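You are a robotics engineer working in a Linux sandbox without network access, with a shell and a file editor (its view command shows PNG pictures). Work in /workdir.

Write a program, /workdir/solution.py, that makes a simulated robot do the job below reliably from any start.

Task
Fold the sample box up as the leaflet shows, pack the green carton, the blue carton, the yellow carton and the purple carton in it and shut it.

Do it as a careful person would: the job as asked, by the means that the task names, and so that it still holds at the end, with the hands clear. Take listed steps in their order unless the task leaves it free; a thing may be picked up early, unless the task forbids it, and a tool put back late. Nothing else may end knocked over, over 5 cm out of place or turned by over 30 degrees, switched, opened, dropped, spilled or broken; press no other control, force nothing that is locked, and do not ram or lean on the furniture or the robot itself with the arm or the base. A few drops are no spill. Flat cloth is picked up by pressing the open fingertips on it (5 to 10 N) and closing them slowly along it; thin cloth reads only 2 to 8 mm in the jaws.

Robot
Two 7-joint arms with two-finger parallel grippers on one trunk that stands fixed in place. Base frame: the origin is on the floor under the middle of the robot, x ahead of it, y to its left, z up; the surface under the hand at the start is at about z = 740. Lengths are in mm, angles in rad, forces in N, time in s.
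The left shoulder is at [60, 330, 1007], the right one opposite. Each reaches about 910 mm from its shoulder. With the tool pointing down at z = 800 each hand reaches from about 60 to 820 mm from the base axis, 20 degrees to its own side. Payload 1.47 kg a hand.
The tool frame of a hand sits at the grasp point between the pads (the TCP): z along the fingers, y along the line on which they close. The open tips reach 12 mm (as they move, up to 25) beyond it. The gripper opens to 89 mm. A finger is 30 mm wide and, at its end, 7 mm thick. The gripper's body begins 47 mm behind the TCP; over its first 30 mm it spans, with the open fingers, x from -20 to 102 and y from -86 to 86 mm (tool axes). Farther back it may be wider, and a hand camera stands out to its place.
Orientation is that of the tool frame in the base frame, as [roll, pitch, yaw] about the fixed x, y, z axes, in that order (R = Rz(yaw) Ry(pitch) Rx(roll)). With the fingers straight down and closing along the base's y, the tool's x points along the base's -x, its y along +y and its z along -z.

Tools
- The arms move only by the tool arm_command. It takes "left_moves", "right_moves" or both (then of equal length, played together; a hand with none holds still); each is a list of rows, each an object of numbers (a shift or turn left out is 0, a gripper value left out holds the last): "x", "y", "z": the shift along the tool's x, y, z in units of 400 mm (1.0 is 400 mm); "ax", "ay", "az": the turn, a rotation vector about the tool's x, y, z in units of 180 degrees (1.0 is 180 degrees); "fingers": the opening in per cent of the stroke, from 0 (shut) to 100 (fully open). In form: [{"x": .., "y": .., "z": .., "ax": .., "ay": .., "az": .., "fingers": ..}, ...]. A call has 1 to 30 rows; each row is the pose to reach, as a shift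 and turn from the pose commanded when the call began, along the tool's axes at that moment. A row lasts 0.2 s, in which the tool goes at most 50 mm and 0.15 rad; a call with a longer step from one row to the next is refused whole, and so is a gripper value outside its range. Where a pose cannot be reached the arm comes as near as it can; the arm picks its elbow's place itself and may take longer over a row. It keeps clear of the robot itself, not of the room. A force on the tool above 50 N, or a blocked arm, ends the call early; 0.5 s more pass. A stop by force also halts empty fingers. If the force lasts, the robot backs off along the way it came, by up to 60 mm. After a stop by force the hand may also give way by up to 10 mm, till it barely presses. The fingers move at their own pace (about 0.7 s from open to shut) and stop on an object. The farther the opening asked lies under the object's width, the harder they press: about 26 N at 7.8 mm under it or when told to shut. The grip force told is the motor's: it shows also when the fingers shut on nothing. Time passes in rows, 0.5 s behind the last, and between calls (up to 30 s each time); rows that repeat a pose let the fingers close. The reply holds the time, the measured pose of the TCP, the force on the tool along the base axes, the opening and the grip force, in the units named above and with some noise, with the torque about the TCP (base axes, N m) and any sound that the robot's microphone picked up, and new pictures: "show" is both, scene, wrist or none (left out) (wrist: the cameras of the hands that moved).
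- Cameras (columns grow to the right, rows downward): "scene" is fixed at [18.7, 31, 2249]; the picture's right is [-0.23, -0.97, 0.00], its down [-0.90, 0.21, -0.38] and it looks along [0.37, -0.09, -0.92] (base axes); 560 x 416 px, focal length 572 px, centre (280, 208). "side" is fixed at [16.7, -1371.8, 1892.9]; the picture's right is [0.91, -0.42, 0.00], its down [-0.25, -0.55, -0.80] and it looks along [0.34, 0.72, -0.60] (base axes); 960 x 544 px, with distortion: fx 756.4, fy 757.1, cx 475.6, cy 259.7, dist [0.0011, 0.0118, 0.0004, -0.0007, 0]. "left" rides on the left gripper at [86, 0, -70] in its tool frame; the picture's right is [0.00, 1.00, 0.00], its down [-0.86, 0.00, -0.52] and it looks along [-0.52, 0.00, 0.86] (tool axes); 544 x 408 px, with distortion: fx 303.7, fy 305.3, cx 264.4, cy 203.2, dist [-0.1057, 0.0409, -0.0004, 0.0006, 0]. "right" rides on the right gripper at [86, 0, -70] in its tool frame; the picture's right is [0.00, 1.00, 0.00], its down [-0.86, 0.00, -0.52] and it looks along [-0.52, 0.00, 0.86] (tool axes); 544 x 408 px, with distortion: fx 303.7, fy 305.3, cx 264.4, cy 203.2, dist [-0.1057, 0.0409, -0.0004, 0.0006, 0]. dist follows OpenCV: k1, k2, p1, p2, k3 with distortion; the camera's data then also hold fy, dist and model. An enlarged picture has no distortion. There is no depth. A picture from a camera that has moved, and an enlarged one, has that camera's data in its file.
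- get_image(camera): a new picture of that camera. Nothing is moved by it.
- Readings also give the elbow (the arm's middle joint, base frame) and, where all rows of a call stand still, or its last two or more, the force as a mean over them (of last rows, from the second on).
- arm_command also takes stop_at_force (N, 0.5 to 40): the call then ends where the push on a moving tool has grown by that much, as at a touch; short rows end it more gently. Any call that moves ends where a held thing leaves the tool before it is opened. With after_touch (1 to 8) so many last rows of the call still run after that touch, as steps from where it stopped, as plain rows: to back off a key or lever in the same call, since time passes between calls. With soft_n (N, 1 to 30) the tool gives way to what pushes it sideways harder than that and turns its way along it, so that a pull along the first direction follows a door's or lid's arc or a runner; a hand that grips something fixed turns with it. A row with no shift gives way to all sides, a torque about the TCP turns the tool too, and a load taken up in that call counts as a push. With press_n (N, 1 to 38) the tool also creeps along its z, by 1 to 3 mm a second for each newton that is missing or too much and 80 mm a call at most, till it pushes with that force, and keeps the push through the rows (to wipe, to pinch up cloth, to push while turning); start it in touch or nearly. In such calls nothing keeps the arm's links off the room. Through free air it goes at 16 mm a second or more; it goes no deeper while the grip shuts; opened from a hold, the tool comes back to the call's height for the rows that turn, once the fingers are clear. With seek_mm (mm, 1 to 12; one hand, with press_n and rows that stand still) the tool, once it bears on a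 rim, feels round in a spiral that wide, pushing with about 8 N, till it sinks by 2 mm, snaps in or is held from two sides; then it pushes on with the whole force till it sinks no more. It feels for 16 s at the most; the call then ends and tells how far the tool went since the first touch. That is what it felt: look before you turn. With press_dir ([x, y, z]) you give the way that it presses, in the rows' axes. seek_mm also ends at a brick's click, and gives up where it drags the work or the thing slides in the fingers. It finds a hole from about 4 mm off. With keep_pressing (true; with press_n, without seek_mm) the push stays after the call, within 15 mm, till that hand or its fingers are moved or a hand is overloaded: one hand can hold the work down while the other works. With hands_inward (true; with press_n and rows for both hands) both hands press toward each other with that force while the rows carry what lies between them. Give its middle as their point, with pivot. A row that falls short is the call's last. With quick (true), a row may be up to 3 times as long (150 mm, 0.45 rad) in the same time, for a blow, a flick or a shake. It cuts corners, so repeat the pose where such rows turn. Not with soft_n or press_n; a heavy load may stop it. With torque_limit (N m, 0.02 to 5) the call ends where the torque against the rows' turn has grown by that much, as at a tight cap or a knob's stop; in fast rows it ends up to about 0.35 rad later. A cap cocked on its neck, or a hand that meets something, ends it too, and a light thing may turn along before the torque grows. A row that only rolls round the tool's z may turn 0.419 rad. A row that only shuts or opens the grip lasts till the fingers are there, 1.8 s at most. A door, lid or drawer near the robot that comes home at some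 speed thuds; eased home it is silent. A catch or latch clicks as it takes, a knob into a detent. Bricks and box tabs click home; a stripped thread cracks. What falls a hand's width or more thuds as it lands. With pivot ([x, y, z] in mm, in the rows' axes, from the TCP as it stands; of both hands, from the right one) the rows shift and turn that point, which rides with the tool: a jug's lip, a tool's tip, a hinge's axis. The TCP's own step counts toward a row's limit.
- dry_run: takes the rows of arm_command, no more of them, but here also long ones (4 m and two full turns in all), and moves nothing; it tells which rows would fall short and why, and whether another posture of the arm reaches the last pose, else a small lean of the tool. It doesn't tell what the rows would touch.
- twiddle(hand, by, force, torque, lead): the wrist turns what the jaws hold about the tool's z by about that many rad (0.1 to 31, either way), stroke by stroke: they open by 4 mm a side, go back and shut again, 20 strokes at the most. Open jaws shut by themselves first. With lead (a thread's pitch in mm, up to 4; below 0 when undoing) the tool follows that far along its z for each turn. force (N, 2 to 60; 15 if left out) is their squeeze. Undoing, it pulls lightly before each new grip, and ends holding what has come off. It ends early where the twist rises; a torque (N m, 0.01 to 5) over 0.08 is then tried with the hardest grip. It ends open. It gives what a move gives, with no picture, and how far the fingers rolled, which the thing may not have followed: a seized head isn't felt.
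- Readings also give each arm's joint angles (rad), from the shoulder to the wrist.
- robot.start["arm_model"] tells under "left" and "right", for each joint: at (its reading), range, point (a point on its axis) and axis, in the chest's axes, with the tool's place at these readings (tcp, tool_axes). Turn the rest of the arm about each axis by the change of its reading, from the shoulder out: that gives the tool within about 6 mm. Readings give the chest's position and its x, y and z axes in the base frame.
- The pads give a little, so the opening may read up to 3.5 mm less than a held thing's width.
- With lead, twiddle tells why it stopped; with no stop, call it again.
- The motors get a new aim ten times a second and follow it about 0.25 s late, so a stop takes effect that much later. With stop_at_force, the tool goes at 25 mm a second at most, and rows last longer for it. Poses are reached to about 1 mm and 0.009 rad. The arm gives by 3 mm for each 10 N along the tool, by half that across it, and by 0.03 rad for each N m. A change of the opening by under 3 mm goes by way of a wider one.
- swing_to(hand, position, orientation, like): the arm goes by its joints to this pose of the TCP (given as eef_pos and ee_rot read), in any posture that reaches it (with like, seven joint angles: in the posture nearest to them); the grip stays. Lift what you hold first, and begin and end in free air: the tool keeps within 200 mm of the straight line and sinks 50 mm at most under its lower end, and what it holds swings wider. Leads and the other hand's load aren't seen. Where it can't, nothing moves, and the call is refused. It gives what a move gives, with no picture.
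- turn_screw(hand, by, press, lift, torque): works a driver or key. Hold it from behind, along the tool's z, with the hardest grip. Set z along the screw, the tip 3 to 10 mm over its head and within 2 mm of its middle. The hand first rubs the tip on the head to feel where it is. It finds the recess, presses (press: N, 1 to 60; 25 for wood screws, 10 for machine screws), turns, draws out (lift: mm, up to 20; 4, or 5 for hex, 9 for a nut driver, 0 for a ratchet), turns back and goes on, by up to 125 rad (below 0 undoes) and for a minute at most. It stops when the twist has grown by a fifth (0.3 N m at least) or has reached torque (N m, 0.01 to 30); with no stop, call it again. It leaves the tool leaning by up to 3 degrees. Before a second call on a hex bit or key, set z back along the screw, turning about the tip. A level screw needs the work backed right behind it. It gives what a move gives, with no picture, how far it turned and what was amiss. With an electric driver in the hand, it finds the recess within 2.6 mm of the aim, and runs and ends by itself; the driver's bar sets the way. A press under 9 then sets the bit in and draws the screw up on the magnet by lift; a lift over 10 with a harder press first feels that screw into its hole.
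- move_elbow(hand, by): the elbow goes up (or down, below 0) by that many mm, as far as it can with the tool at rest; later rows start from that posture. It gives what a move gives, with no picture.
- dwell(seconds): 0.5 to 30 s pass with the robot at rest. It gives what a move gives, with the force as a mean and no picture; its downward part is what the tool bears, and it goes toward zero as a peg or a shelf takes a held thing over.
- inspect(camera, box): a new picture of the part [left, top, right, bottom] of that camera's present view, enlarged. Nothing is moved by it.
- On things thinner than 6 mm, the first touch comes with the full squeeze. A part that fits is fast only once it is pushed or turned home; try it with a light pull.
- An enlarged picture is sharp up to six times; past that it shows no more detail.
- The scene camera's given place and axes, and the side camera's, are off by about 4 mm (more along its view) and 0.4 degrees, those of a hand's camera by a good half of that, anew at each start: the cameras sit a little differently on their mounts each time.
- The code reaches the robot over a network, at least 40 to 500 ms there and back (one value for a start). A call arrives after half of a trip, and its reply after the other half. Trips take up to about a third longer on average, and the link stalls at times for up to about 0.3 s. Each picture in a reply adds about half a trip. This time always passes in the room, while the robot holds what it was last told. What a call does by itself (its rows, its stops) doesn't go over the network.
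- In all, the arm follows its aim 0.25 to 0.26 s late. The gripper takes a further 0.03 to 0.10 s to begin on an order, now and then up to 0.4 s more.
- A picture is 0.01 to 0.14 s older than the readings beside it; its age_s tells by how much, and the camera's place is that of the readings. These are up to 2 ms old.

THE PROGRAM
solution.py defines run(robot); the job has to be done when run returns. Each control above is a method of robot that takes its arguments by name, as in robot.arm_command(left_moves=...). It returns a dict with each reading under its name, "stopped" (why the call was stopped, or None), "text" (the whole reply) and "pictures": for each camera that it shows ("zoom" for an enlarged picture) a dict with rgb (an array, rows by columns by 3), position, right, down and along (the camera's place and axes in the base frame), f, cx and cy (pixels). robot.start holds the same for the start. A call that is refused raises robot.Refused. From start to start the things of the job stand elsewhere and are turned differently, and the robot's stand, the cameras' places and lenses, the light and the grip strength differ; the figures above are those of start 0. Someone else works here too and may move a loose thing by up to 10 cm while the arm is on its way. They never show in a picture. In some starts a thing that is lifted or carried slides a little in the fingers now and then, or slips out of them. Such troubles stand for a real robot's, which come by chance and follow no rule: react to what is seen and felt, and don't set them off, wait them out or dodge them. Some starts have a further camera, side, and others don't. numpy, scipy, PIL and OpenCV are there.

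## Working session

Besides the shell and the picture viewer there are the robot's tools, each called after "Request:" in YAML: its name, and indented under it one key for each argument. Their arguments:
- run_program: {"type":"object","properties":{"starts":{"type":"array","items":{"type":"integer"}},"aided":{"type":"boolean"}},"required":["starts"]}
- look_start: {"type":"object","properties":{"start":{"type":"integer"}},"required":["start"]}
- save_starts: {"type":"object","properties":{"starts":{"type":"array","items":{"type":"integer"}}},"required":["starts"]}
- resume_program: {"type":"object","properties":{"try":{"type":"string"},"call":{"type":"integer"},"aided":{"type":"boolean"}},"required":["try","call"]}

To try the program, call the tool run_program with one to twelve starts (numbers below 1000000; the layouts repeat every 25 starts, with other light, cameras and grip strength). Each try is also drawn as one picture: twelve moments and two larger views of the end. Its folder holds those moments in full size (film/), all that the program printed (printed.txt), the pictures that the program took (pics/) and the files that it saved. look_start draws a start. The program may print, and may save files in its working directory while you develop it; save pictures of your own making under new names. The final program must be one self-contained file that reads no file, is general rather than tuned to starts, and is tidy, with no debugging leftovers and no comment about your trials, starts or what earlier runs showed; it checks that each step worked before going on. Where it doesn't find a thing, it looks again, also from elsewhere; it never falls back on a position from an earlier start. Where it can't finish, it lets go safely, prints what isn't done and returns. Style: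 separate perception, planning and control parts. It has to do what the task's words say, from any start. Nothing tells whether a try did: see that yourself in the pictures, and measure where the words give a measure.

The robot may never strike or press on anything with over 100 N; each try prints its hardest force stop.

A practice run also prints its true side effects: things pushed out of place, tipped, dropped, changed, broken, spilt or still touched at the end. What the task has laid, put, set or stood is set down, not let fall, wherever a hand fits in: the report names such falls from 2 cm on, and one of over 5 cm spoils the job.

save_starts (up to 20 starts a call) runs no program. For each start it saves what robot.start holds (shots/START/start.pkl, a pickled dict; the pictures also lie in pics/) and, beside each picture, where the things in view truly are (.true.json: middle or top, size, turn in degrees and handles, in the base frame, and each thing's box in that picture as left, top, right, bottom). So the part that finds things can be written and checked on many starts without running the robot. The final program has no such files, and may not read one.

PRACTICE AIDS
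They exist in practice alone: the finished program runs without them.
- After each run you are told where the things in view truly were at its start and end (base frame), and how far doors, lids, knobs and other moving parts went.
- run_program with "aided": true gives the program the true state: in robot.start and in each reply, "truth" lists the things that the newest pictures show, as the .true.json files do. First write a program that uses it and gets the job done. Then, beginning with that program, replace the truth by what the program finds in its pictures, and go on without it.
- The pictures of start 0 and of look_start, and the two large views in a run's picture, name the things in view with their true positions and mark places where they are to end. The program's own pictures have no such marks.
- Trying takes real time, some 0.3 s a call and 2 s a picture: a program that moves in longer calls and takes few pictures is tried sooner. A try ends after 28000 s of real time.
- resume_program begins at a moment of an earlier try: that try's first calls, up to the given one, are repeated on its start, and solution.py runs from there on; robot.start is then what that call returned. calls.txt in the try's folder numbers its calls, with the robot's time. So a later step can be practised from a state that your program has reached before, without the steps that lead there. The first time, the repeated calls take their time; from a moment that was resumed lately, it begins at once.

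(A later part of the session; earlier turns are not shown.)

```bash
cd /workdir && cat dev/p3_see.py dev/p4_plan.py
```

```text
# =============================================================================
# Perception
# =============================================================================
# Colours are log(R/G) and log(B/G), taken against the bench mat in the same picture.

CARD_TINT = vec(0.19, -0.32)
CARTON_TINTS = {"green": vec(-0.25, -0.6), "blue": vec(-0.31, 0.29),
                "yellow": vec(0.13, -0.65), "purple": vec(0.33, 0.4)}


def ramp(values, low, high):
    return np.clip((values - low) / (high - low), 0, 1).astype(np.float32)


def grid(xs, ys, z=TABLE_Z):
    x, y = np.meshgrid(xs, ys, indexing="ij")
    return np.stack([x, y, np.full(x.shape, z)], -1)


def sample(image, uv):
    uv = uv.astype(np.float32)
    return cv2.remap(image, uv[..., 0], uv[..., 1], cv2.INTER_LINEAR)


class View:
    """One undistorted picture, the place of its camera, and what its pixels look like.
    The solids in hidden are parts of the robot; what they cover is left out."""

    MARGIN = 24

    def __init__(self, camera, picture, mount, hidden):
        self.camera, self.mount = camera, mount
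        self.position = vec(picture["position"])
        self.axes = np.column_stack([picture[k] for k in ("right", "down", "along")])
        self.focal = vec(picture["f"], picture.get("fy", picture["f"]))
        self.centre = vec(picture["cx"], picture["cy"]) + self.MARGIN
        self.shape = tuple(n + 2 * self.MARGIN for n in picture["rgb"].shape[:2])
        logs = np.log(self._undistorted(picture) + 12)
        colour = np.dstack([logs[..., 0] - logs[..., 1], logs[..., 2] - logs[..., 1], logs.max(2)])
        colour -= self._mat_colour(colour)
        self.tint, self.light = colour[..., :2], colour[..., 2]
        ahead = [s for s in hidden if ((s - self.position) @ self.axes[:, 2]).min() > 10]
        free = 1 - cv2.dilate(self.silhouette(ahead), np.ones((11, 11), np.uint8))
        self.clear = ramp(self.light, -1.3, -1.0) * free
        self.warmth = (self.tint @ CARD_TINT / (CARD_TINT @ CARD_TINT)).astype(np.float32) * self.clear
        aside = self.tint @ unit((CARD_TINT[1], -CARD_TINT[0]))
        plain = ramp(np.abs(aside), 0.2, 0.12) * self.clear
        self.card = ramp(self.warmth, 0.45, 0.7) * plain
        self.mat = ramp(np.abs(self.warmth), 0.32, 0.2) * plain * ramp(self.light, 0.35, 0.25)
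        unlike = np.maximum(np.linalg.norm(self.tint, axis=2) - 0.06, self.light - 0.1)
        self.thing = 4 * ramp(unlike, 0, 1) * ramp(self.light, -2.0, -1.6) * free

    def _undistorted(self, picture):
        lenses = [np.array([[self.focal[0], 0, c[0]], [0, self.focal[1], c[1]], [0, 0, 1]])
                  for c in (self.centre - self.MARGIN, self.centre)]
        maps = cv2.initUndistortRectifyMap(lenses[0], vec(picture.get("dist", np.zeros(5))), None, lenses[1],
                                           self.shape[::-1], cv2.CV_32FC1)
        return cv2.remap(picture["rgb"].astype(np.float32), *maps, cv2.INTER_LINEAR)

    def _mat_colour(self, colour):
        """The commonest cool colour on the bench in front of the robot."""
        seen = sample(colour, self.pixels(grid(np.arange(400, 700, 6), np.arange(-360, 340, 6)))).reshape(-1, 3)
        for pixels in (seen, colour[::4, ::4].reshape(-1, 3)):
            cool = pixels[(pixels[:, 2] > 4.3) & (pixels[:, 1] - pixels[:, 0] > -0.05)]
            if len(cool) > 100:
                return np.median(cool, axis=0)
        return np.zeros(3, np.float32)

    def coloured(self, name):
        """How much each pixel looks like the print on this carton."""
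        tint = CARTON_TINTS[name]
        along, aside = (self.tint @ v / (tint @ tint) for v in (tint, vec(tint[1], -tint[0])))
        slack = 0.16 if name == "yellow" else 0.35
        return ramp(along, 0.55, 0.75) * ramp(np.abs(aside) / np.maximum(along, 0.1), slack + 0.1, slack) * self.clear

    def pixels(self, points, mount=None):
        """Where points of the base frame show. A mount is the camera's error: a shift and a turn."""
        mount = self.mount if mount is None else mount
        local = ((points - self.position) @ self.axes - mount[:3]) @ Rotation.from_rotvec(mount[3:]).as_matrix()
        return self.centre + self.focal * local[..., :2] / np.maximum(local[..., 2:], 1.0)

    def silhouette(self, solids):
        mask = np.zeros(self.shape, np.uint8)
        for solid in solids:
            hull = cv2.convexHull(np.clip(self.pixels(solid), -2000, 2000).astype(np.float32))
            cv2.fillConvexPoly(mask, np.round(hull * 16).astype(np.int32), 1, shift=4)
        return mask


class Contour:
    """Points on the silhouette of some solids, each matched to an edge against the mat."""

    def __init__(self, view, solids, shown, inside, reach):
        self.view, mask, first, found = view, view.silhouette(solids), 0, []
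        for solid, used in zip(solids, shown):
            uv = view.pixels(solid)
            hull = cv2.convexHull(uv.astype(np.float32), returnPoints=False).ravel() if used else []
            for i, j in zip(hull, np.roll(hull, -1)):
                way = uv[j] - uv[i]
                count = min(int(np.linalg.norm(way) / 4), 150)
                for t in (np.arange(count) + 0.5) / count if count else ():
                    found.append((first + i, first + j, t, *unit((way[1], -way[0]))))
            first += len(solid)
        found = np.array(found + [(0, 0, 0, 0, 0)])
        self.ends, self.share, self.normal = found[:, :2].astype(int), found[:, 2:3], found[:, 3:]
        self.edge = view.pixels(self.points(np.vstack(solids)))
        outside = self.edge[:, None] + self.normal[:, None] * vec(2.5, 5)[:, None]
        self._keep(~sample(mask, outside).any(1) & (sample(view.clear, outside) > 0.5).all(1))
        self.expected = len(self.edge)
        if self.expected:
            self._match(inside, reach)

    def _keep(self, kept):
        self.ends, self.share, self.normal, self.edge = (a[kept] for a in
                                                         (self.ends, self.share, self.normal, self.edge))

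    def _match(self, inside, reach):
        offsets = np.arange(-reach - 4, reach + 4.1, 0.5)
        line = self.edge[:, None] + self.normal[:, None] * offsets[:, None]
        profile, mat = sample(inside, line), sample(self.view.mat, line)
        level, mat = cv2.blur(profile, (3, 1)), cv2.blur(mat, (3, 1))
        steps = (np.minimum(level[:, :-12], 1) - level[:, 12:]) * (mat[:, 12:] > 0.6)
        sharpness = profile[:, 4:-8] - profile[:, 8:-4]
        best = np.argmax((steps > 0.55) * (sharpness + 1 - np.abs(offsets[6:-6]) / (2 * reach + 8)), axis=1)
        rows = np.arange(len(best))
        high, low = level[rows, best], level[rows, best + 12]
        window = profile[rows[:, None], best[:, None] + np.arange(2, 11)]
        filled = np.clip((window - low[:, None]) / np.maximum(high - low, 0.1)[:, None], -0.1, 1.1)
        self.edge = self.edge + self.normal * (offsets[best + 2] - 0.25 + 0.5 * filled.sum(1))[:, None]
        self._keep(steps[rows, best] > 0.55)

    def points(self, corners):
        return corners[self.ends[:, 0]] * (1 - self.share) + corners[self.ends[:, 1]] * self.share

    def misses(self, corners, mount=None):
        """How far, in pixels, each point lies outside its edge."""
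        return ((self.view.pixels(self.points(corners), mount) - self.edge) * self.normal).sum(1)


class OutlineFit:
    """Fits shape(values), a list of solids, to the pictures; spreads say how far from 0 each value
    is likely to be. mounts(values, view) may also vary the cameras. support counts the contour
    points that agree in the end, share is their part of all that should show."""

    def __init__(self, views, insides, shape, spreads, shown=None, reaches=(14, 6, 3), mounts=None):
        self.shape, self.spreads, self.mounts = shape, spreads, mounts
        self.values = np.zeros(len(spreads))
        for reach in reaches:
            solids = shape(self.values)
            for view in views if mounts else ():
                view.mount = mounts(self.values, view)
            self.contours = [Contour(view, solids, shown or [True] * len(solids), inside, reach)
                             for view, inside in zip(views, insides)]
            result = least_squares(self._cost, self.values, x_scale=spreads, max_nfev=12,
                                   args=(max(0.6, reach / 4),))
            self.values = result.x
        self.doubt = np.sqrt(np.diag(np.linalg.inv(result.jac.T @ result.jac)))
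        self.support = int((np.abs(self._misses(self.values)) < 1.5).sum())
        self.share = self.support / max(1, sum(c.expected for c in self.contours))

    def _misses(self, values):
        corners = np.vstack(self.shape(values))
        return np.concatenate([c.misses(corners, self.mounts and self.mounts(values, c.view))
                               for c in self.contours])

    def _cost(self, values, scale):
        m = self._misses(values)
        return np.r_[np.sign(m) * scale * np.sqrt(np.log1p((m / scale) ** 2)), values / self.spreads]


class Plan:
    """A map of a part of the bench, seen from above."""

    def __init__(self, low, high, cell, z=TABLE_Z):
        self.xs, self.ys = (np.arange(a, b, cell) for a, b in zip(low, high))
        self.cell, self.points = cell, grid(self.xs, self.ys, z)

    def gather(self, views, images):
        """What the images show at each cell, as a mean over the views that see it."""
        places = [view.pixels(self.points) for view in views]
        clear = np.array([sample(view.clear, uv) for view, uv in zip(views, places)]) > 0.9
        total = (np.array([sample(image, uv) for image, uv in zip(images, places)]) * clear).sum(0)
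        return (total / np.maximum(clear.sum(0), 1)).astype(np.float32)

    def cells(self, points):
        """Column and row of the cell under each point."""
        return (np.asarray(points)[..., 1::-1] - (self.ys[0], self.xs[0])) / self.cell

    def footprint(self, solids):
        mask = np.zeros(self.points.shape[:2], np.uint8)
        for solid in solids:
            cv2.fillConvexPoly(mask, cv2.convexHull(np.round(16 * self.cells(solid)).astype(np.int32)), 1, shift=4)
        return mask

    def grown(self, mask, margin):
        size = 2 * round(margin / self.cell) + 1
        return cv2.dilate(mask, cv2.getStructuringElement(cv2.MORPH_ELLIPSE, (size, size)))

    def search(self, evidence, solids_at, yaws):
        """The frame at which the footprint of solids_at(frame) covers most evidence, and its mean."""
        half = math.ceil(np.linalg.norm(np.vstack(solids_at(Frame(0, 0, 0)))[:, :2], axis=1).max() / self.cell)
        around = Plan([-half * self.cell] * 2, [(half + 0.5) * self.cell] * 2, self.cell)
        padded = cv2.copyMakeBorder(evidence, half, half, half, half, cv2.BORDER_CONSTANT)
        best = (-np.inf, None)
        for yaw in yaws:
            stamp = around.footprint(solids_at(Frame(0, 0, yaw))).astype(np.float32)
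            _, score, _, (j, i) = cv2.minMaxLoc(cv2.matchTemplate(padded, stamp / stamp.sum(), cv2.TM_CCORR))
            if score > best[0]:
                best = score, Frame(self.xs[i], self.ys[j], yaw)
        return best[::-1]


class Bench:
    """The mat, bounded by its light border; where it is bare, and where the leaflet stands."""

    def __init__(self, views):
        self.plan = plan = Plan((160, -700), (1000, 700), 2.0)
        looks = np.dstack([plan.gather(views, [getattr(view, k) for view in views]) for k in ("light", "warmth")])
        self.front = self._front_edge(plan.xs, *np.median(looks[:, np.abs(plan.ys) < 320], axis=1).T)
        across = np.median(looks[(plan.xs > self.front + 30) & (plan.xs < self.front + 380)], axis=0)
        self.left, self.right = (s * self._side_edge(s * plan.ys[::s], *across[::s].T) for s in (1, -1))
        self.mat = cv2.blur(plan.gather(views, [view.mat for view in views]), (3, 3)) > 0.4
        self.account_for([])

    def account_for(self, solids):
        """What isn't mat or one of these loose things is taken to stand there for good."""
        x, y = self.plan.points[..., 0], self.plan.points[..., 1]
        inset = np.minimum.reduce([x - self.front, y - self.right, self.left - y])
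        taken = (inset > 16) & ~self.mat & (self.plan.grown(self.plan.footprint(solids), 14) == 0)
        taken = cv2.morphologyEx(taken.astype(np.uint8), cv2.MORPH_CLOSE, np.ones((3, 3), np.uint8))
        self.bare = (inset > 6) & (cv2.morphologyEx(taken, cv2.MORPH_OPEN, np.ones((4, 4), np.uint8)) == 0)
        self.tall = cv2.morphologyEx(taken, cv2.MORPH_OPEN, np.ones((25, 55), np.uint8))
        self.back = x[(self.tall > 0) & (np.abs(y) < 200) & (x > self.front + 250)].min(initial=x.max())

    @staticmethod
    def _front_edge(xs, light, warmth):
        """The near side of the light line that has the mat behind it."""
        ridge = np.convolve(light, np.ones(3) / 3, "same") - np.maximum(np.roll(light, 6), np.roll(light, -6))
        ridge[(xs > 520) | (np.abs(np.roll(warmth, -7)) > 0.13) | (light == 0)] = 0
        if ridge.max() < 0.04:
            raise Setback("the front edge of the bench was not found")
        near = (np.abs(xs - xs[ridge.argmax()]) < 7) * np.maximum(ridge, 0)
        return float(xs @ near / near.sum()) - 6

    @staticmethod
    def _side_edge(ys, light, warmth):
        """The outermost step from the mat to slightly warmer ground; ys grow outward."""
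        warmth = np.convolve(warmth, np.ones(5) / 5, "same")
        inside, outside = np.abs(np.roll(warmth, 6)), np.roll(warmth, -6)
        step = np.minimum(outside - inside, 0.25)
        step[(ys < 250) | (ys > 620) | (inside > 0.13) | (outside > 0.55) | (np.roll(light, 8) == 0)] = 0
        if step.max() < 0.08:
            raise Setback("a side of the bench was not found")
        found = ys[step > 0.6 * step.max()]
        return float(found[found > found[-1] - 30].mean()) + 2

    def is_tall(self, points):
        return bool(sample(self.tall, self.plan.cells(points)[None]).any())


class BoxSighting:
    """The box's frame and folds as fitted to some pictures. loose gives the folds that may differ,
    and by about how much; parts names the panels to go by."""

    def __init__(self, views, frame, folds, loose, parts=PANELS):
        def state(v):
            return frame.moved(*v[:3]), {**folds, **{n: folds.get(n, 0) + d for n, d in zip(loose, v[3:])}}

        self.fit = OutlineFit(views, [view.warmth for view in views], lambda v: list(box_solids(*state(v)).values()),
                              vec(15, 15, 5, *loose.values()), [n in parts for n in PANELS])
        self.frame, self.folds = state(self.fit.values)
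        solids = [s for n, s in box_solids(self.frame, self.folds).items() if n in parts]
        masks = [view.silhouette(solids) > 0 for view in views]
        card, mat = (sum(getattr(view, k)[mask].sum() for view, mask in zip(views, masks)) for k in ("card", "mat"))
        self.stray = mat / (card + mat + 1)
        self.sure = self.fit.support > 30 and self.fit.share > 0.45 and self.fit.doubt[:2].max() < 1.5


def box_shows(view, frame, folds, cartons):
    """Whether card, and next to no mat, shows where the box should be. A rough test that works close up."""
    mask = view.silhouette(box_solids(frame, folds).values()) > view.silhouette(cartons)
    return view.mat[mask].sum() < 0.12 * view.card[mask].sum()


def search_box(views, folds, yaws):
    plan = Plan((200, -520), (880, 520), 4.0)
    evidence = plan.gather(views, [view.card - view.mat for view in views])
    frame, score = plan.search(evidence, lambda f: list(box_solids(f, folds).values()), yaws)
    return frame if score > 0.4 else None


def likeliest_folds(views, frame, options):
    """Of several states of the box, the one whose silhouette covers most card and least mat.
    Of states that the pictures can't tell apart, the earliest is taken."""
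    solids = [box_solids(frame, folds).values() for folds in options]
    scores = np.array([sum((view.card - view.mat)[view.silhouette(s) > 0].sum() for view in views) for s in solids])
    return options[int(np.argmax(scores > scores.max() - 25))]


def calibrate_cameras(views, frame):
    """Each hand camera's mounting error, from pictures of the flat blank taken from several sides."""
    fit = OutlineFit(views, [view.warmth for view in views], lambda v: list(box_solids(frame.moved(*v[:3]), {}).values()),
                     vec(10, 10, 3, *[2, 2, 3, 0.005, 0.005, 0.005] * 2), reaches=(10, 4, 3),
                     mounts=lambda v, view: v[3:9] if view.camera == "left" else v[9:])
    return {"left": fit.values[3:9], "right": fit.values[9:]} if fit.share > 0.6 else None


def fit_carton(views, frame):
    """The frame of a carton that lies near this one, or None if its outline isn't there."""
    fit = OutlineFit(views, [view.thing for view in views], lambda v: [carton_solid(frame.moved(*v))],
                     vec(5, 5, 8), reaches=(10, 4, 2))
    return frame.moved(*fit.values) if fit.share > 0.5 and fit.doubt[:2].max() < 1.5 else None


def find_carton(views, name, bench):
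    """The frame of a carton, its Y along the long side, or None."""
    plan = Plan((bench.front - 20, bench.right - 70), (bench.front + 540, bench.left + 20), 3.0, TABLE_Z + 14)
    colours = [view.coloured(name) for view in views]
    _, amount, _, (j, i) = cv2.minMaxLoc(cv2.GaussianBlur(plan.gather(views, colours), (0, 0), 7))
    if amount < 0.04:
        return None
    near = vec(plan.xs[i], plan.ys[j])
    plan = Plan(near - 75, near + 75, 1.5, TABLE_Z + 12)
    evidence = [np.maximum(own, np.minimum(view.thing, 1) * (1 - view.card)) - view.mat - 0.5 * view.card * (1 - own)
                - 2 * sum(view.coloured(other) for other in CARTON_TINTS if other != name)
                for view, own in zip(views, colours)]
    frame, score = plan.search(plan.gather(views, evidence), lambda f: [carton_solid(f)], range(0, 180, 4))
    return (score > 0.1 and fit_carton(views, frame)) or (frame if score > 0.4 else None)


def carton_shows(view, name, frame):
    """Whether little card, mat or other print shows where this carton's top should be."""
    mask = view.silhouette([carton_solid(frame)[4:]]) > 0
    foreign = view.card * (1 - view.coloured(name)) + view.mat \
        + 2 * sum(view.coloured(other) for other in CARTON_TINTS if other != name)
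    return foreign[mask].sum() < 0.55 * view.clear[mask].sum()

# =============================================================================
# Planning
# =============================================================================

SHOULDERS = {hand: vec(60, -330 * s, 1007) for hand, s in SIGN.items()}
CAMERA = vec(86, 0, -70)
WRIST = 247.0
ROBOT_PLATE_X = 165.0
BLANK_RADIUS = 222.0
SLOTS = {"green": (-47, 27), "blue": (-47, -19), "yellow": (47, 27), "purple": (47, -19)}
FLAT_EDGES = [((-141.6, 30), (141.6, 30)), ((0, -133.7), (0, 229.2)), ((-141.6, -35), (141.6, -35)),
              ((-129, 158), (129, 158)), ((-59, -136.7), (-59, 229.2)), ((59, -136.7), (59, 229.2))]
WALL_EDGES = [((-108, 10), (108, 10))]


def wrist_offset(hand, pose):
    return pose.p - WRIST * pose.R[:, 2] - SHOULDERS[hand]


def heading(hand, pose):
    """How far the camera is turned from pointing away from the shoulder; the wrist ends near 175."""
    return wrap(azimuth(pose.R[:, 0]) - azimuth(wrist_offset(hand, pose)))


def reaches(hand, pose):
    return np.linalg.norm(wrist_offset(hand, pose)) < 703 and abs(heading(hand, pose)) < 150


def gaze(target, distance, tilt, roll=0.0, turn=0.0, width=STROKE):
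    """A pose that looks at a point, the fingers tilted forward, rolled to the left and turned."""
    axes = rot_z(turn) @ rot(X, roll) @ leaning(-X, tilt, X)
    return Pose(vec(target) - axes @ (distance * vec(-sind(22), 0, cosd(22)) + CAMERA), axes, width)


def rest_pose(hand):
    return Pose((490, -330 * SIGN[hand], TABLE_Z + 200), leaning(X, 20, X), STROKE)


def work_frame(bench):
    """Where the box is folded: lid away from the robot, the front edge just over the bench's."""
    return Frame(bench.front + np.interp(bench.front, (250, 400), (121, 85)), -20, -90)


def centred(middle, yaw):
    return Frame(*(middle[:2] - (rot_z(yaw) @ MIDDLE)[:2]), yaw)


def frames_between(stops):
    frames = [stops[0]]
    for a, b in zip(stops, stops[1:]):
        start, end, turn = a.to_base(MIDDLE), b.to_base(MIDDLE), wrap(b.yaw - a.yaw)
        count = math.ceil(max(np.linalg.norm(end - start) / 20, abs(turn) / 5, 1))
        frames += [centred(start + (end - start) * k / count, a.yaw + turn * k / count) for k in range(1, count + 1)]
    return frames


class Drag:
    """One slide of the box, squeezed between a pad of each hand at two opposite edges."""

    SLANT = 55

    def __init__(self, frame, goal, pivot, edges):
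        ends = sorted((vec(*end, 0) for end in edges), key=lambda end: frame.to_base(end)[1])
        way = unit(ends[1] - ends[0])
        self.grips = {"right": (ends[0], -way), "left": (ends[1], way)}
        self.camera = np.cross(way, Z)
        self.slant = wrap(azimuth(frame.R @ way) - 90)
        turn = wrap(goal.yaw - frame.yaw)
        part = np.clip(turn, min(0, -self.SLANT - self.slant), max(0, self.SLANT - self.slant))
        self.left_to_turn = abs(turn - part)
        stops = [centred(pivot, frame.yaw), centred(pivot, frame.yaw + part)] if abs(turn) > 12 else []
        self.frames = frames_between([frame, *stops] + [goal] * (not self.left_to_turn))

    def pose(self, hand, frame, gap, height):
        end, out = self.grips[hand]
        return frame.tip(end + out * gap + Z * height, leaning(out, 6, self.camera), 40, out)

    def feasible(self):
        return abs(self.slant) < self.SLANT + 5 and all(
            reaches(hand, self.pose(hand, frame, 12, 0)) for hand in HANDS for frame in self.frames)

    def swept(self, folds):
        solids = [solid for frame in self.frames for solid in box_solids(frame, folds).values()]
        for frame, gap in [(frame, 0) for frame in self.frames] + [(self.frames[0], 12), (self.frames[-1], 12)]:
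            solids += [frame.to_base(end + out * (gap + 6) + cuboid((-16, -16, 0), (16, 16, 0)))
                       for end, out in self.grips.values()]
        return solids


class Tow:
    """The slide of the box to the goal once its front wall is locked: one hand pinches that wall's top."""

    def __init__(self, frame, goal):
        self.frames = frames_between([frame, goal])
        self.hand = "left" if wrap(frame.yaw - goal.yaw) > 0 else "right"

    def pose(self, frame, width, height=0):
        return frame.tip((0, -55.5, 26.5 + height), leaning(X, 0, -SIGN[self.hand] * X), width)

    def swept(self, folds):
        return [solid for frame in self.frames for solid in box_solids(frame, folds).values()]


def plan_drags(frame, goal, bench, edges):
    """The slides that bring the box to the goal; it is turned where it clears plate and leaflet."""
    pivot = vec(min(max(bench.front + 150, ROBOT_PLATE_X + BLANK_RADIUS), bench.back - BLANK_RADIUS), goal.y)
    drags = []
    while not drags or drags[-1].left_to_turn:
        options = [drag for drag in (Drag(frame, goal, pivot, e) for e in edges) if drag.feasible()]
        if not options or len(drags) > 4:
            raise Trouble("the box lies where the hands can't slide it")
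        drags.append(min(options, key=lambda drag: round(drag.left_to_turn, 3)))
        frame = drags[-1].frames[-1]
    return drags


def working_zone(bench, goal, swept):
    """The part of the bench that the box and the fingers pass over."""
    room = [goal.to_base(cuboid((-203, -115, 0), (203, 115, 0))), goal.to_base(cuboid((-165, -160, 0), (165, 250, 0)))]
    return bench.plan.grown(bench.plan.footprint(swept + room), 8)


class Grip:
    """A way to hold a carton from above: by its ends or its sides, the wrist leaning to gain reach.
    The fingers come down open by gap more than the carton needs."""

    def __init__(self, hand, turn, lean=0, gap=18):
        camera = rot_z(turn) @ X
        self.hand, self.axes, self.gap = hand, leaning(camera, lean, camera), gap
        self.span = CARTON[1] if turn % 180 == 0 else CARTON[0]

    def pose(self, carton, height, gap):
        return carton.tip((0, 0, 7 + height), self.axes, self.span).opened(self.span + gap)

    def fits(self, carton, obstacles, bench):
        pose, half = self.pose(carton, 0, 0), (self.span + self.gap) / 2
        tips = [pose.p + pose.R @ (x, s * (half + y), 12) for x in (-15, 0, 15) for y in (0, 11) for s in (-1, 1)]
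        hulls = [cv2.convexHull(solid[:, :2].astype(np.float32)) for solid in obstacles]
        body = [pose.p + pose.R @ (x, y, 0) for x, y in ((55, -20), (55, 20), (-15, -50), (-15, 50), (20, -50), (20, 50))]
        return (reaches(self.hand, self.pose(carton, 60, 0)) and not bench.is_tall(body + tips)
                and all(cv2.pointPolygonTest(hull, (p[0], p[1]), True) < -3 for hull in hulls for p in tips))


def carton_grips(carton, obstacles, bench, turns=(0, 180, 90, 270)):
    """The grips that fit a carton as it lies, best first."""
    hands = HANDS if carton.y > -20 else HANDS[::-1]
    grips = [Grip(hand, turn, lean, gap) for gap in (18, 8) for hand in hands for lean in (0, -6, 6, -12, 12)
             for turn in turns]
    return [grip for grip in grips if grip.fits(carton, obstacles, bench)]


def slot_frame(box, name, grip=None):
    """Where a carton goes in the box, turned so that the hand's camera faces the lid."""
    frame = Frame(*box.to_base((*SLOTS[name], 0))[:2], box.yaw + 90)
    return frame.moved(0, 0, 180) if grip and grip.axes[0, 0] < 0 else frame


def plan_parking(carton, others, obstacles, bench, zone):
    """A grip and the nearest free place outside the zone from which the carton can be packed."""
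    plan = bench.plan
    free = (bench.bare & (zone == 0) & (plan.grown(plan.footprint(others), 32) == 0)).astype(np.uint8)
    places = []
    for yaw, room in ((0, (56, 86)), (90, (86, 56))):
        fitting = cv2.erode(free, np.ones([int(n / plan.cell) for n in room], np.uint8), borderValue=0)
        places += [Frame(x, y, yaw) for x, y, _ in plan.points[::5, ::5][fitting[::5, ::5] > 0]]
    places.sort(key=lambda place: math.hypot(place.x - carton.x, place.y - carton.y))
    grips = carton_grips(carton, others + obstacles, bench)
    for place in places if grips else ():
        for grip, frame in itertools.product(grips, (place, place.moved(0, 0, 180))):
            if grip.fits(frame, others + obstacles, bench) and any(
                    Grip(hand, turn).fits(place, others, bench) for hand in HANDS for turn in (0, 180)):
                return grip, frame
    raise Trouble("there is no way to put a carton aside")


def lid_point(along, under, opening):
    """Y and Z of a point that far from the lid's hinge and under it, the lid open by that angle."""
    return vec(59 - along * cosd(opening) - under * sind(opening), 36.6 + along * sind(opening) - under * cosd(opening))


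def lid_edge(folds):
    """Y and Z of the lid's free edge."""
    return Frame(0, 0, 0).from_base(box_solids(Frame(0, 0, 0), folds)["lid"][1])[1:]
```

```bash
cd /workdir && cat dev/p5_control.py
```

```text
# =============================================================================
# Control
# =============================================================================

class Kinematics:
    """Joint angles of one arm for a pose, with the elbow kept up."""

    def __init__(self, model, chest, chest_axes):
        self.at, self.range = vec(*model["at"]), np.array(model["range"])
        self.points = np.array(model["point"]) @ chest_axes + chest
        self.axes = np.array(model["axis"]) @ chest_axes
        self.tcp = np.array(model["tcp"]) @ chest_axes + chest
        self.tool = (np.array(model["tool_axes"]) @ chest_axes).T

    def forward(self, q):
        p, R = self.tcp, self.tool
        for i in range(6, -1, -1):
            turn = Rotation.from_rotvec(unit(self.axes[i]) * (q[i] - self.at[i])).as_matrix()
            p, R = self.points[i] + turn @ (p - self.points[i]), turn @ R
        return p, R

    def inverse(self, pose):
        def error(q):
            p, R = self.forward(q)
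            return np.r_[p - pose.p, 200 * Rotation.from_matrix(R @ pose.R.T).as_rotvec(), 5 * q[2]]

        return least_squares(error, vec(0, 0, 0, 1.8, 0, 1.2, 0), bounds=self.range.T).x


class Arms:
    """Moves the hands through absolute poses and keeps the latest readings."""

    def __init__(self, robot):
        start = robot.start
        self.robot, self.reading, self.clicks = robot, dict(start), 0
        self.kinematics = {h: Kinematics(start["arm_model"][h], vec(*start["chest position"]),
                                         np.array(start["chest axes"])) for h in HANDS}
        self.aim = {h: self.pose(h) for h in HANDS}

    def pose(self, hand):
        R = Rotation.from_euler("xyz", self.reading[hand + "_ee_rot"]).as_matrix()
        return Pose(self.reading[hand + "_eef_pos"], R)

    def force(self, hand):
        return vec(*self.reading[hand + "_force"])

    def width(self, hand):
        return self.reading[hand + "_width"]

    def fingertip(self, hand, pad=None):
        pose, width = self.pose(hand), self.width(hand)
        p = pose.p + pose.R[:, 2] * tip_reach(width)
        if pad is not None:
            p += pose.R[:, 1] * np.sign(pose.R[:, 1] @ vec(pad)) * width / 2
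        return p

    def solids(self, looking):
        """Rough shapes of what may hide the bench from a hand's camera."""
        solids = []
        for hand in HANDS:
            pose, gap, tip = self.pose(hand), self.width(hand) / 2, tip_reach(self.width(hand))
            shapes = [np.vstack([cuboid((-15, gap, tip), (15, gap + 7, tip)),
                                 cuboid((-17, gap, tip - 45), (17, gap + 22, tip - 45))]),
                      np.vstack([cuboid((-19, gap, tip - 35), (19, gap + 24, tip - 35)),
                                 cuboid((-20, 12, -47), (20, gap / 2 + 55, -47))])]
            shapes += [shape * (1, -1, 1) for shape in shapes]
            if hand != looking:
                shapes += [cuboid((-45, -55, -z - 50), (45, 55, -z)) for z in range(47, 250, 50)]
                shapes += [cuboid((0, -22, -115), (108, 22, -50)), cuboid((-55, -18, -118), (0, 18, -72))]
                forearm = np.linspace(pose.p - WRIST * pose.R[:, 2], self.reading[hand + "_elbow"], 6)
                solids += [cuboid(p - 55, p + 55) for p in forearm]
            solids += [pose.p + shape @ pose.R.T for shape in shapes]
        return solids

    def take(self, reply):
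        self.reading.update(reply)
        self.clicks += sum(line.count("click") for line in re.findall(r"heard.*", reply["text"]))
        return reply

    def wait(self, seconds):
        self.take(self.robot.dwell(seconds=seconds))

    def swing(self, hand, pose):
        """Go by the joints, into the elbow-up posture. Returns whether the robot agreed."""
        try:
            self.take(self.robot.swing_to(hand=hand, position=pose.p.tolist(),
                                          orientation=Rotation.from_matrix(pose.R).as_euler("xyz").tolist(),
                                          like=self.kinematics[hand].inverse(pose).tolist()))
        except self.robot.Refused:
            return False
        self.aim[hand] = pose.opened(None)
        self.trim(hand)
        return True

    def move(self, paths, step=48.0, rest=0, carrying=False, **options):
        """Play {hand: pose or list of poses} together, at most step mm a row, and rest for some rows.
        Card that springs out from between the fingers ends a call and resets both aims; unless
        something is being carried, the move then goes on. Returns whether a wanted touch ended it."""
        rows = self._rows(paths, step, rest)
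        while any(rows.values()):
            part = {h: r[:30] for h, r in rows.items()}
            moves = {h + "_moves": [self._row(self.aim[h], pose) for pose in r] for h, r in part.items()}
            reply = self.take(self.robot.arm_command(**moves, **options))
            if reply["stopped"]:
                if "as much as was asked" in reply["stopped"]:
                    self.trim(*rows)
                    return True
                meant = dict(self.aim)
                self.settle(*HANDS)
                if carrying or "left the tool" not in reply["stopped"]:
                    raise Setback(reply["stopped"])
                done = int(re.search(r"row (\d+)", reply["text"]).group(1))
                left = {h: r[min(done, len(r) - 1):] for h, r in rows.items()}
                for hand in set(HANDS) - set(rows):
                    self.move({hand: meant[hand]}, step=8)
            elif "out of reach" in reply["text"]:
                self.settle(*rows)
                raise Setback("a hand could not reach its place")
            else:
                self.aim.update({h: r[-1] for h, r in part.items()})
                left = {h: r[30:] for h, r in rows.items()}
            rows = self._rows(left, step + 0.01, 0)
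        return False

    def settle(self, *hands):
        """Take the measured pose as the commanded one."""
        self.aim.update({h: self.pose(h) for h in hands})

    def trim(self, *hands):
        """Correct the aim of a hand at rest by its readings; a turn within the arm's accuracy is ignored."""
        for hand in hands:
            pose, aim = self.pose(hand), self.aim[hand]
            astray = Rotation.from_matrix(pose.R @ aim.R.T).magnitude() > 0.011
            self.aim[hand] = Pose(pose.p, pose.R if astray else aim.R)

    def _rows(self, paths, step, rest):
        paths = {h: p if isinstance(p, list) else [p] for h, p in paths.items()}
        last = {h: self.aim[h] for h in paths}
        rows = {h: [] for h in paths}
        for i in range(max(map(len, paths.values()), default=0)):
            goal = {h: p[min(i, len(p) - 1)] for h, p in paths.items()}
            turns = {h: Rotation.from_matrix(last[h].R.T @ goal[h].R).as_rotvec() for h in paths}
            count = max(1, *(math.ceil(max(np.linalg.norm(goal[h].p - last[h].p) / step,
                                           np.linalg.norm(turns[h]) / 0.145) - 1e-6) for h in paths))
            for h in paths:
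                for k in np.arange(1, count + 1) / count:
                    rows[h].append(Pose(last[h].p + k * (goal[h].p - last[h].p),
                                        last[h].R @ Rotation.from_rotvec(k * turns[h]).as_matrix(), goal[h].width))
            last = goal
        return {h: r + r[-1:] * rest for h, r in rows.items()}

    @staticmethod
    def _row(origin, pose):
        shift = origin.R.T @ (pose.p - origin.p) / 400
        turn = Rotation.from_matrix(origin.R.T @ pose.R).as_rotvec() / math.pi
        row = dict(zip(("x", "y", "z", "ax", "ay", "az"), np.r_[shift, turn].tolist()))
        if pose.width is not None:
            row["fingers"] = float(np.clip(100 * pose.width / STROKE, 0, 100))
        return row


class Hold:
    """Shut fingers that press a panel on the bench. The aim lies deeper by what the arm gives."""

    def __init__(self, box, at, axes):
        self.box, self.at, self.axes, self.load = box, at, axes, 0.0

    def pose(self, load, height=0.0):
        give = vec(0, -0.17, -0.58) - 0.27 * self.axes[:, 2] * (1, 1, 0)
        return self.box.tip(vec(*self.at, CARD + 9 * abs(self.axes[2, 0]) + height) + load * give, self.axes, 0)


class Hands(Arms):
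    """Going about over the bench, holding the box down, sliding it, and carrying cartons."""

    CARRY_HEIGHT = 45

    def __init__(self, robot):
        super().__init__(robot)
        self.holds, self.load = {}, None

    def route(self, hand, goal, clearance):
        """Up, across with the fingertips this high, and down; the wrist turns the way it can."""
        up, over = self.aim[hand].opened(None).at_least(clearance), goal.at_least(clearance)
        turn = wrap(azimuth(wrist_offset(hand, over)) - azimuth(wrist_offset(hand, up))) \
            + heading(hand, over) - heading(hand, up)
        half = rot_z(turn / 2) @ up.R
        tilt = Rotation.from_matrix(rot_z(-turn / 2) @ over.R @ half.T).as_rotvec()
        middle = Pose((up.p + over.p) / 2, Rotation.from_rotvec(tilt / 2).as_matrix() @ half, goal.width)
        slow = goal.at_least(min(clearance, 48))
        count = math.ceil((slow.p[2] - goal.p[2]) / 14)
        return [up, middle, over, slow] + [slow.shifted((goal.p - slow.p) * (k + 1) / count) for k in range(count)]

    def travel(self, goals, clearance=110, carrying=False):
        self.move({h: self.route(h, goal, clearance) for h, goal in goals.items()}, rest=1, carrying=carrying)
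        if any(np.linalg.norm(self.pose(h).p - goal.p) > 12 for h, goal in goals.items()):
            raise Setback("a hand did not get where it was sent")
        self.trim(*goals)

    def resting(self, hand):
        return np.linalg.norm(self.aim[hand].p - rest_pose(hand).p) < 20

    def retire(self, *hands):
        """Let go and wait aside. An arm that is twisted, or can't get there straight, goes by its joints."""
        for hand in hands:
            self.release(hand)
        with contextlib.suppress(Setback):
            self.move({h: self.route(h, rest_pose(h), 175) for h in hands if not self.resting(h)})
        for hand in hands:
            twisted = abs(self.reading[hand + "_joint angles"][2]) > 0.9 and not self.holds and not self.load
            if twisted or not self.resting(hand):
                with contextlib.suppress(Setback):
                    self.move({hand: self.aim[hand].at_least(175)})
                self.swing(hand, rest_pose(hand))
        if not all(map(self.resting, hands)):
            raise Setback("a hand can't get out of the way")

    def back_off(self):
        """After a setback: put a carton back, ease off the box, open the hands a little and lift them."""
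        load, self.load = self.load, None
        with contextlib.suppress(Setback):
            if load and self._has(load[0]):
                self.move({load[0].hand: self.aim[load[0].hand].at_least(self.CARRY_HEIGHT)}, step=20)
                self.carry(*load[:2])
                self.put(*load, load[0].gap)
        for hand in HANDS:
            with contextlib.suppress(Setback):
                self.release(hand)
                self.move({hand: self.aim[hand].opened(self.width(hand) + 12)})
                self.move({hand: self.aim[hand].at_least(90)}, step=12)
        with contextlib.suppress(Setback):
            self.retire(*HANDS)

    def hold(self, hand, hold, force, clearance):
        self.release(hand)
        self.travel({hand: hold.pose(0, 11)}, clearance)
        if self.force(hand)[2] > 6:
            raise Setback("something is in the way of the holding hand")
        self.holds[hand], hold.load = hold, 0.7 * force
        self.move({hand: [hold.pose(0), hold.pose(hold.load)]}, step=5, rest=2)
        self.bear(hand, force)

    def bear(self, hand, force):
        hold = self.holds[hand]
        hold.load = min(hold.load + force - self.force(hand)[2], force + 12)
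        self.move({hand: hold.pose(hold.load)}, step=4, rest=2)

    def holds_at(self, hand, at):
        return hand in self.holds and self.holds[hand].at == at

    def release(self, hand):
        if hand in self.holds:
            hold = self.holds.pop(hand)
            self.move({hand: [hold.pose(0), hold.pose(0, 12)]}, step=6)

    def slide(self, drag, clearance):
        first, last = drag.frames[0], drag.frames[-1]
        self.travel({h: drag.pose(h, first, 12, 8) for h in HANDS}, clearance)
        self.move({h: [drag.pose(h, first, gap, -0.7) for gap in (12, -7)] for h in HANDS}, step=4, rest=2)
        pushes = [self.force(h) @ first.R @ out for h, (_, out) in drag.grips.items()]
        if min(pushes) < 4:
            raise Setback("the box is not between the hands")
        self.move({h: [drag.pose(h, frame, -7, 0.5) for frame in drag.frames] for h in HANDS}, step=25)
        self.move({h: [drag.pose(h, last, 1, 0.5), drag.pose(h, last, 10, 1)] for h in HANDS}, step=25)

    def tow(self, tow, clearance):
        hand, first, last = tow.hand, tow.frames[0], tow.frames[-1]
        self.travel({hand: tow.pose(first, 30, 20)}, clearance)
        if self.move({hand: tow.pose(first, 30)}, step=5, stop_at_force=5):
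            raise Setback("the fingers came down on something")
        self.move({hand: tow.pose(first, 5)}, rest=1)
        if self.width(hand) < 6.5:
            raise Setback("the front wall is not between the fingers")
        self.move({hand: [tow.pose(frame, 5) for frame in tow.frames]}, step=20, rest=1, carrying=True)
        self.move({hand: tow.pose(last, 24)})
        self.move({hand: tow.pose(last, 24, 25)}, step=15)

    def pick(self, grip, carton, floor):
        hand = grip.hand
        self.travel({hand: grip.pose(carton, floor + 24, grip.gap)}, 60)
        if self.move({hand: grip.pose(carton, floor, grip.gap)}, step=5, stop_at_force=5):
            raise Setback("the fingers came down on something")
        self.move({hand: grip.pose(carton, floor, -8)}, rest=1)
        self._check_held(grip)
        self.load = grip, carton, floor
        self.move({hand: grip.pose(carton, self.CARRY_HEIGHT, -8)}, step=20, carrying=True)
        self._check_held(grip)

    def _has(self, grip):
        return -4.5 < self.width(grip.hand) - grip.span < 3

    def _check_held(self, grip):
        if not self._has(grip):
            raise Setback("the carton is not in the fingers")

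    def carry(self, grip, frame):
        self.travel({grip.hand: grip.pose(frame, self.CARRY_HEIGHT, -8)}, 0, carrying=True)
        self._check_held(grip)

    def put(self, grip, frame, floor, gap):
        """Set the carton down and let go. If it meets something on the way, lift it and return False."""
        hand, down = grip.hand, grip.pose(frame, floor - 0.5, -8)
        self.move({hand: down}, step=4, carrying=True, stop_at_force=5)
        if self.pose(hand).p[2] > down.p[2] + 11:
            self.move({hand: grip.pose(frame, self.CARRY_HEIGHT, -8)}, step=20, carrying=True)
            return False
        self.load = None
        self.move({hand: self.aim[hand].opened(grip.span + gap)})
        self.move({hand: self.aim[hand].at_least(50)}, step=20)
        return True


class Folder(Hands):
    """The strokes that fold the box, in its frame. A crease keeps about half of the angle that it
    is bent to, so panels are folded well past where they are to stay."""

    def push_edge(self, hand, box, pad, out, force):
        """Press a pad on a cut edge with this force; pad(depth) is its pose. Returns the depth."""
        self.move({hand: [pad(-9), pad(force)]}, step=4, rest=2)
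        return force + np.clip(force - self.force(hand) @ box.R @ out, -3, 3)

    def pry(self, hand, box, hinge, out, length, camera):
        """Lift a flat panel: the pad on its edge takes it up by friction."""
        def pad(distance, z):
            return box.tip(vec(*hinge, z) + out * distance, leaning(out, 6, camera), 45, out)

        self.travel({hand: pad(length + 9, 8)})
        depth = self.push_edge(hand, box, lambda d: pad(length - d, -0.4), out, 12)
        self.move({hand: [pad(length * cosd(a) - depth, length * sind(a) - 3 * sind(a) ** 2 - 0.3)
                          for a in range(0, 57, 4)] + [pad(length - 6, 0.77 * length)]}, step=4)

    def fold_over(self, hand, box, hinge, out, radius, camera, angle, seconds, approach):
        """Get under a raised panel, take it over to this angle and keep it there for a while."""
        def pad(distance, z):
            return box.tip(vec(*hinge, z) + out * distance, leaning(out, 6, camera), 45, out)

        if approach:
            self.travel({hand: pad(radius + 16, 40)})
        arc = [pad(radius * cosd(a) + 1.5 * sind(a), 1.5 + radius * sind(a) - 1.5 * cosd(a))
               for a in np.linspace(22, angle, 16)]
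        self.move({hand: [pad(radius + 14, 25), pad(radius + 14, 3), pad(radius + 3, 3)] + arc}, step=8)
        self.wait(seconds)
        way_out = [(-0.8, 0.8), (-0.3, 1.2), (0.5, 1.3), (1, 2.5)][angle < 150:]
        self.move({hand: [pad(radius * d, radius * z) for d, z in way_out]}, step=12)

    def fold_ear(self, hand, box, end):
        """Sweep an ear round to the inside and pinch it against its side wall."""
        def pad(x, y, z=9, width=32):
            return box.tip((SIGN[hand] * x, end * y, z), leaning(X, 0, Y), width, -SIGN[hand] * X)

        self.travel({hand: pad(158, 90)}, 60)
        self.move({hand: [pad(*p) for p in ((125, 95), (105, 95), (92, 88), (82, 76), (77, 66), (77, 26))]}, step=9)
        self.move({hand: [pad(109 - w, 26, 9, w) for w in (27, 21.5, 16, 11)]}, rest=3)
        self.move({hand: [pad(109 - w, 26, 9, w) for w in (16, 21.5, 27, 32)] + [pad(77, 26, 60)]}, step=15)

    def raise_front(self, box):
        """From beyond the bench's edge, stand the front wall up and bend its top inward."""
        def pad(y, z, lean=15):
            return box.tip((45, y, z), leaning(-Y, lean, X), 56, -Y)

        self.travel({"right": pad(-143, 12)})
        self.move({"right": [pad(-142, 2), pad(-139, -7), pad(-131, -7)]}, step=4, rest=1)
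        way = ((-129.5, 2), (-126, 12), (-121, 21), (-113, 31), (-102, 41), (-88, 49), (-74, 55, 10), (-58, 59, 5),
               (-45, 58, 0), (-35, 51, 0), (-28, 43, 0), (-25, 37, 0))
        self.move({"right": [pad(*p) for p in way]}, step=7, rest=4)
        self.move({"right": [pad(-30, 50, 0), pad(-45, 66, 0), pad(-75, 72, 0), pad(-90, 100, 0)]}, step=15)

    def roll_front(self, box, curled):
        """Hook the inner wall down, draw it toward the front wall and push its tabs into the slots.
        A wall that is curled from an earlier go is stood up first. Returns whether the walls met."""
        def pad(y, z, width=50, lean=28):
            return box.tip((50, y, z), leaning(-Y, lean, -X), width, Y)

        if curled:
            way = ((-78, 52, 38), (-50, 51, 38), (-28.5, 49, 38), (-28, 39, 36, 20), (-27, 29, 37, 8), (-27, 20, 41, -2))
        else:
            way = ((-100, 62), (-75, 66), (-56, 66), (-40, 60), (-29, 50), (-24, 38, 46, 22), (-24, 29, 44, 10),
                   (-26, 20, 44, -2))
        self.travel({"right": pad(*way[0])})
        self.move({"right": [pad(*p) for p in way[1:] + ((-30, 11, 42, -15), (-35, 5, 38, -15))]}, step=5, rest=2)
        for y, z in ((-58, 9), (-62, 10), (-66, 11), (-70, 12), (-73, 13), (-76, 14)):
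            self.move({"right": pad(y, z, 0, -15)}, step=5, rest=2)
            if self.width("right") < 15:
                break
        clicks, met = self.clicks, self.width("right") < 20
        for z in range(9, -8, -4) if met else ():
            self.move({"right": pad(-56, z, 0, 0)}, step=4, rest=2)
            if self.clicks > clicks or self.force("right")[2] > 36 or self.fingertip("right")[2] < TABLE_Z + 4.5:
                break
        self.move({"right": self.aim["right"].opened(self.width("right") + 12)})
        self.move({"right": [pad(-45, z, 22 if met else 44, 0) for z in (10, 70)]}, step=15)
        return met

    def seat_front(self, box):
        """Press the top of the front wall square."""
        def tips(z):
            return box.tip((50, -54, z), leaning(X, 0, -X), 0)

        self.travel({"right": tips(46)}, 60)
        for z in (35, 31, 28):
            self.move({"right": tips(z)}, step=3, rest=2)
        self.move({"right": tips(50)}, step=8)

    def pry_lid(self, box):
        """Lift lid and back wall together by the far edge of the right wing."""
        out, camera, radius = rot_z(-12) @ Y, rot_z(-12) @ X, 133.8

        def pad(x, y, z, lean=0):
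            return box.tip((x, y, z), leaning(out, lean, camera), 50, out, -X)

        def on_edge(angle, depth):
            r = radius - depth - 4 * min(angle / 25, 1) - 0.04 * angle
            return pad(111 - 0.25 * max(depth, 0), 59 + r * cosd(angle), r * sind(angle) - 1.5 * (angle == 0),
                       6 * max(0, 1 - angle / 50))

        self.travel({"right": on_edge(0, -9).shifted(0, 0, 9.5)})
        depth = self.push_edge("right", box, partial(on_edge, 0), out, 9)
        self.move({"right": [on_edge(a, depth) for a in (0, 1, 3, 6, 10, 15, 20, 26, 32, 38, 44, 50, 58, 66, 74, 82)]},
                  step=20, rest=2)
        self.move({"right": [pad(110, 130, 95), pad(112, 160, 80), pad(185, 165, 85)]}, step=35)

    def raise_back(self, box, edge):
        """Stand the lid up, draw the back wall upright by the flap, then lay the lid out flat with
        the flap held upright, which creases it. Returns whether the flap stayed between the fingers."""
        def pad(y, z, width, lean=0):
            return box.tip((70, y, z), leaning(-Y, lean, X), width, Y)

        def pinch(z):
            self.move({"right": [pad(62, z, w) for w in (60, 40, 20, 8, 0) if w < self.width("right") + 2]}, rest=3)
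            return self.width("right") > 1.8

        sweep = [(222, 72), (195, 76), (172, 92), (148, 106), (120, 118), (90, 123), (62, 124)]
        first = max(0, sum(y > edge[0] + 38 for y, _ in sweep[:5]) - 1)
        self.travel({"right": pad(*sweep[first], 85)}, 175)
        self.move({"right": [pad(y, z, 85) for y, z in sweep[first + 1:]]}, step=25, rest=1)
        if not pinch(124):
            return False
        self.move({"right": pad(40, 124, 0, 10)}, step=3, rest=10, press_n=7, press_dir=[0, 0, -1])
        self.trim("right")
        self.move({"right": self.aim["right"].opened(14)})
        self.move({"right": pad(62, 132, 40)}, step=12, rest=1)
        self.trim("right")
        if not pinch(132):
            return False
        radii = {a: 141 - 17 * sind(a) ** 2 for a in range(77, -1, -11)}
        self.move({"right": [pad(59 + r * cosd(a), 9 + r * sind(a), 0) for a, r in radii.items()]}, step=30, rest=1)
        held = self.width("right") > 1.8
        self.move({"right": self.aim["right"].opened(14)})
        return held

    def crease_flap(self, box):
        """Tip the flap, which stands between the fingers, over a little further."""
        def pad(angle, radius, width=45, lean=6, x=35):
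            point = (x, 202.1 + radius * cosd(angle) + 1.5 * sind(angle), 1.5 + radius * sind(angle) - 1.5 * cosd(angle))
            return box.tip(point, leaning(Y, lean, X), width, Y)

        self.move({"right": [pad(90, 8, 15, 0, 70), pad(90, 14, 30, 0, 70), pad(90, 18, 45, 0, 70), pad(90, 18)]}, step=15)
        self.move({"right": [pad(a, 22) for a in np.linspace(100, 128, 4)]}, step=8, rest=1)
        self.move({"right": [pad(100, 24), pad(70, 28), pad(50, 36), pad(80, 65)]}, step=12)


class Closer:
    """Shuts the lid with the right hand, while the left keeps the box from sliding."""

    ACROSS, GAP, AJAR = 22, 38.0, 21

    def __init__(self, hands, box, edge):
        self.hands, self.box, self.edge = hands, box, edge
        self.first = max(16, azimuth(edge - (59, 0)) - 20)

    def spanning(self, far, near, shift=0.0):
        """The pose with the two fingertips at these Y and Z."""
        lean = azimuth(far - near)
        return self.box.tip((self.ACROSS, far[0] + shift, far[1]), leaning(-Y, lean, X), np.linalg.norm(far - near), Y)

    def on_lid(self, opening, near, shift=0.0):
        """The near fingertip at this Y and Z, the far one on top of the lid."""
        offset = vec(near) - lid_point(0, -1.5, opening)
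        along, under = offset @ (-cosd(opening), sind(opening)), offset @ (-sind(opening), -cosd(opening))
        far = lid_point(along - math.sqrt(self.GAP ** 2 - under ** 2), -1.5, opening)
        return self.spanning(far, vec(near), shift)

    def front_stop(self, y):
        return self.box.tip((-15, y, 26), rot(X, 12) @ leaning(-X, 25, -Y), 0, corner=Y)

    def back_stop(self, y):
        return self.box.tip((self.ACROSS + 12, y, 14), leaning(-X, 30, Y), 0, corner=-Y)

    def behind(self, angle):
        """The far fingertip behind the lid, at this angle about the foot of the back wall."""
        point = (self.ACROSS, 52.5 + 141 * cosd(angle) + angle / 18.75, 141 * sind(angle) - 12.5 - angle / 15)
        return self.box.tip(point, leaning(Y, 6 * max(0, 1 - angle / 50), X), 80, Y)

    def approach(self):
        """Bring the right hand down clear of the lid's edge, and the left one near the front wall."""
        clear = max(0, self.edge[0] + 31 - 52.5 - 141 * cosd(self.first))
        self.hands.travel({"right": self.behind(self.first).shifted(self.box.R @ Y * clear),
                           "left": self.front_stop(-71).shifted(self.box.R @ (-20, 0, 30))}, max(110, self.edge[1] + 45))

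    def swing_over(self):
        """Bring the lid over from behind till it is just ajar and the wings are inside the walls."""
        def over(opening):
            far = lid_point(86, -1.5, opening)
            return self.spanning(far, far - (62, 0))

        hands, arc = self.hands, [a for a in (20, 25, 32, 40, 48, 56, 64, 72, 80, 86) if a > self.first]
        hands.move({"left": [self.front_stop(-70), self.front_stop(-62)],
                    "right": [hands.aim["right"], self.behind(self.first)]}, step=6)
        hands.move({"right": [self.behind(a) for a in arc]}, step=22, rest=1)
        for openings in ((80, 70, 60, 50, 40), (30, self.AJAR)):
            hands.move({"right": [over(e) for e in openings]}, step=12, rest=2)
            if np.linalg.norm(hands.force("right")) > 9:
                hands.move({"right": [over(e) for e in (50, 65, 80)] + [over(80).shifted(0, 0, 45)]}, step=12)
                raise Setback("the lid is caught on its way down")

    def back_up(self):
        """Move the left hand from the front wall round to the back wall."""
        hands, box = self.hands, self.box
        out = self.front_stop(-72).shifted(box.R @ (-5, 0, 4))
        aside = box.tip((-230, -20, 170), leaning(X, 0, X), 0)
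        behind = [self.back_stop(y).shifted(box.R @ (x, 0, z)) for x, y, z in ((-184, 110, 116), (-74, 85, 36), (0, 72, 0))]
        hands.move({"left": [out, out.shifted(box.R @ (-100, -8, 80)), aside] + behind}, rest=1)
        hands.trim("left")
        hands.move({"left": self.back_stop(60.5)}, step=4, rest=1)

    def tuck(self):
        """Bend the flap in with the near finger, lower it behind the front wall and press the lid home."""
        hands, box, ajar = self.hands, self.box, self.AJAR
        far = lid_point(70, -1.5, ajar)
        hands.move({"right": [self.spanning(far, lid_point(146, 0, ajar)), self.spanning(far, lid_point(135, 18, ajar)),
                              self.on_lid(ajar, lid_point(122, 18, ajar))]}, step=8, rest=1)
        shift, flap = 2.0, lid_point(103.5, 18, ajar)
        for _ in range(3):
            hands.move({"right": self.on_lid(ajar, flap, shift), "left": self.back_stop(58.5)}, step=4, rest=2)
            pushed_back = box.from_base(hands.fingertip("left"))[1] - FINGER_WIDTH / 2 - 60.5
            lack = flap[0] + pushed_back - box.from_base(hands.fingertip("right", box.R @ -Y))[1]
            if abs(lack) < 1:
                break
            shift += np.clip(lack, -4, 5)
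        hands.move({"right": [self.on_lid(e, lid_point(103.5, 18, e), shift) for e in (16, 12.5)]}, step=4, rest=1)
        for opening, near in ((9, (-47, 41)), (6, (-54, 41.5)), (3, (-57, 45)), (0, (-57, 47))):
            pushing = opening > 7
            hands.move({"right": self.on_lid(opening, near, shift * pushing),
                        "left": self.back_stop(58.5 if pushing else 60)}, step=4, rest=2)
            if hands.force("right")[2] > 14:
                break
        hands.wait(4)
        hands.move({"right": hands.aim["right"].shifted(0, 0, 25)}, step=5)
        away = [self.back_stop(y).shifted(box.R @ (x, 0, z)) for x, y, z in ((0, 75, 0), (-94, 90, 86), (-230, 60, 150))]
        hands.move({"left": away}, step=25)
```

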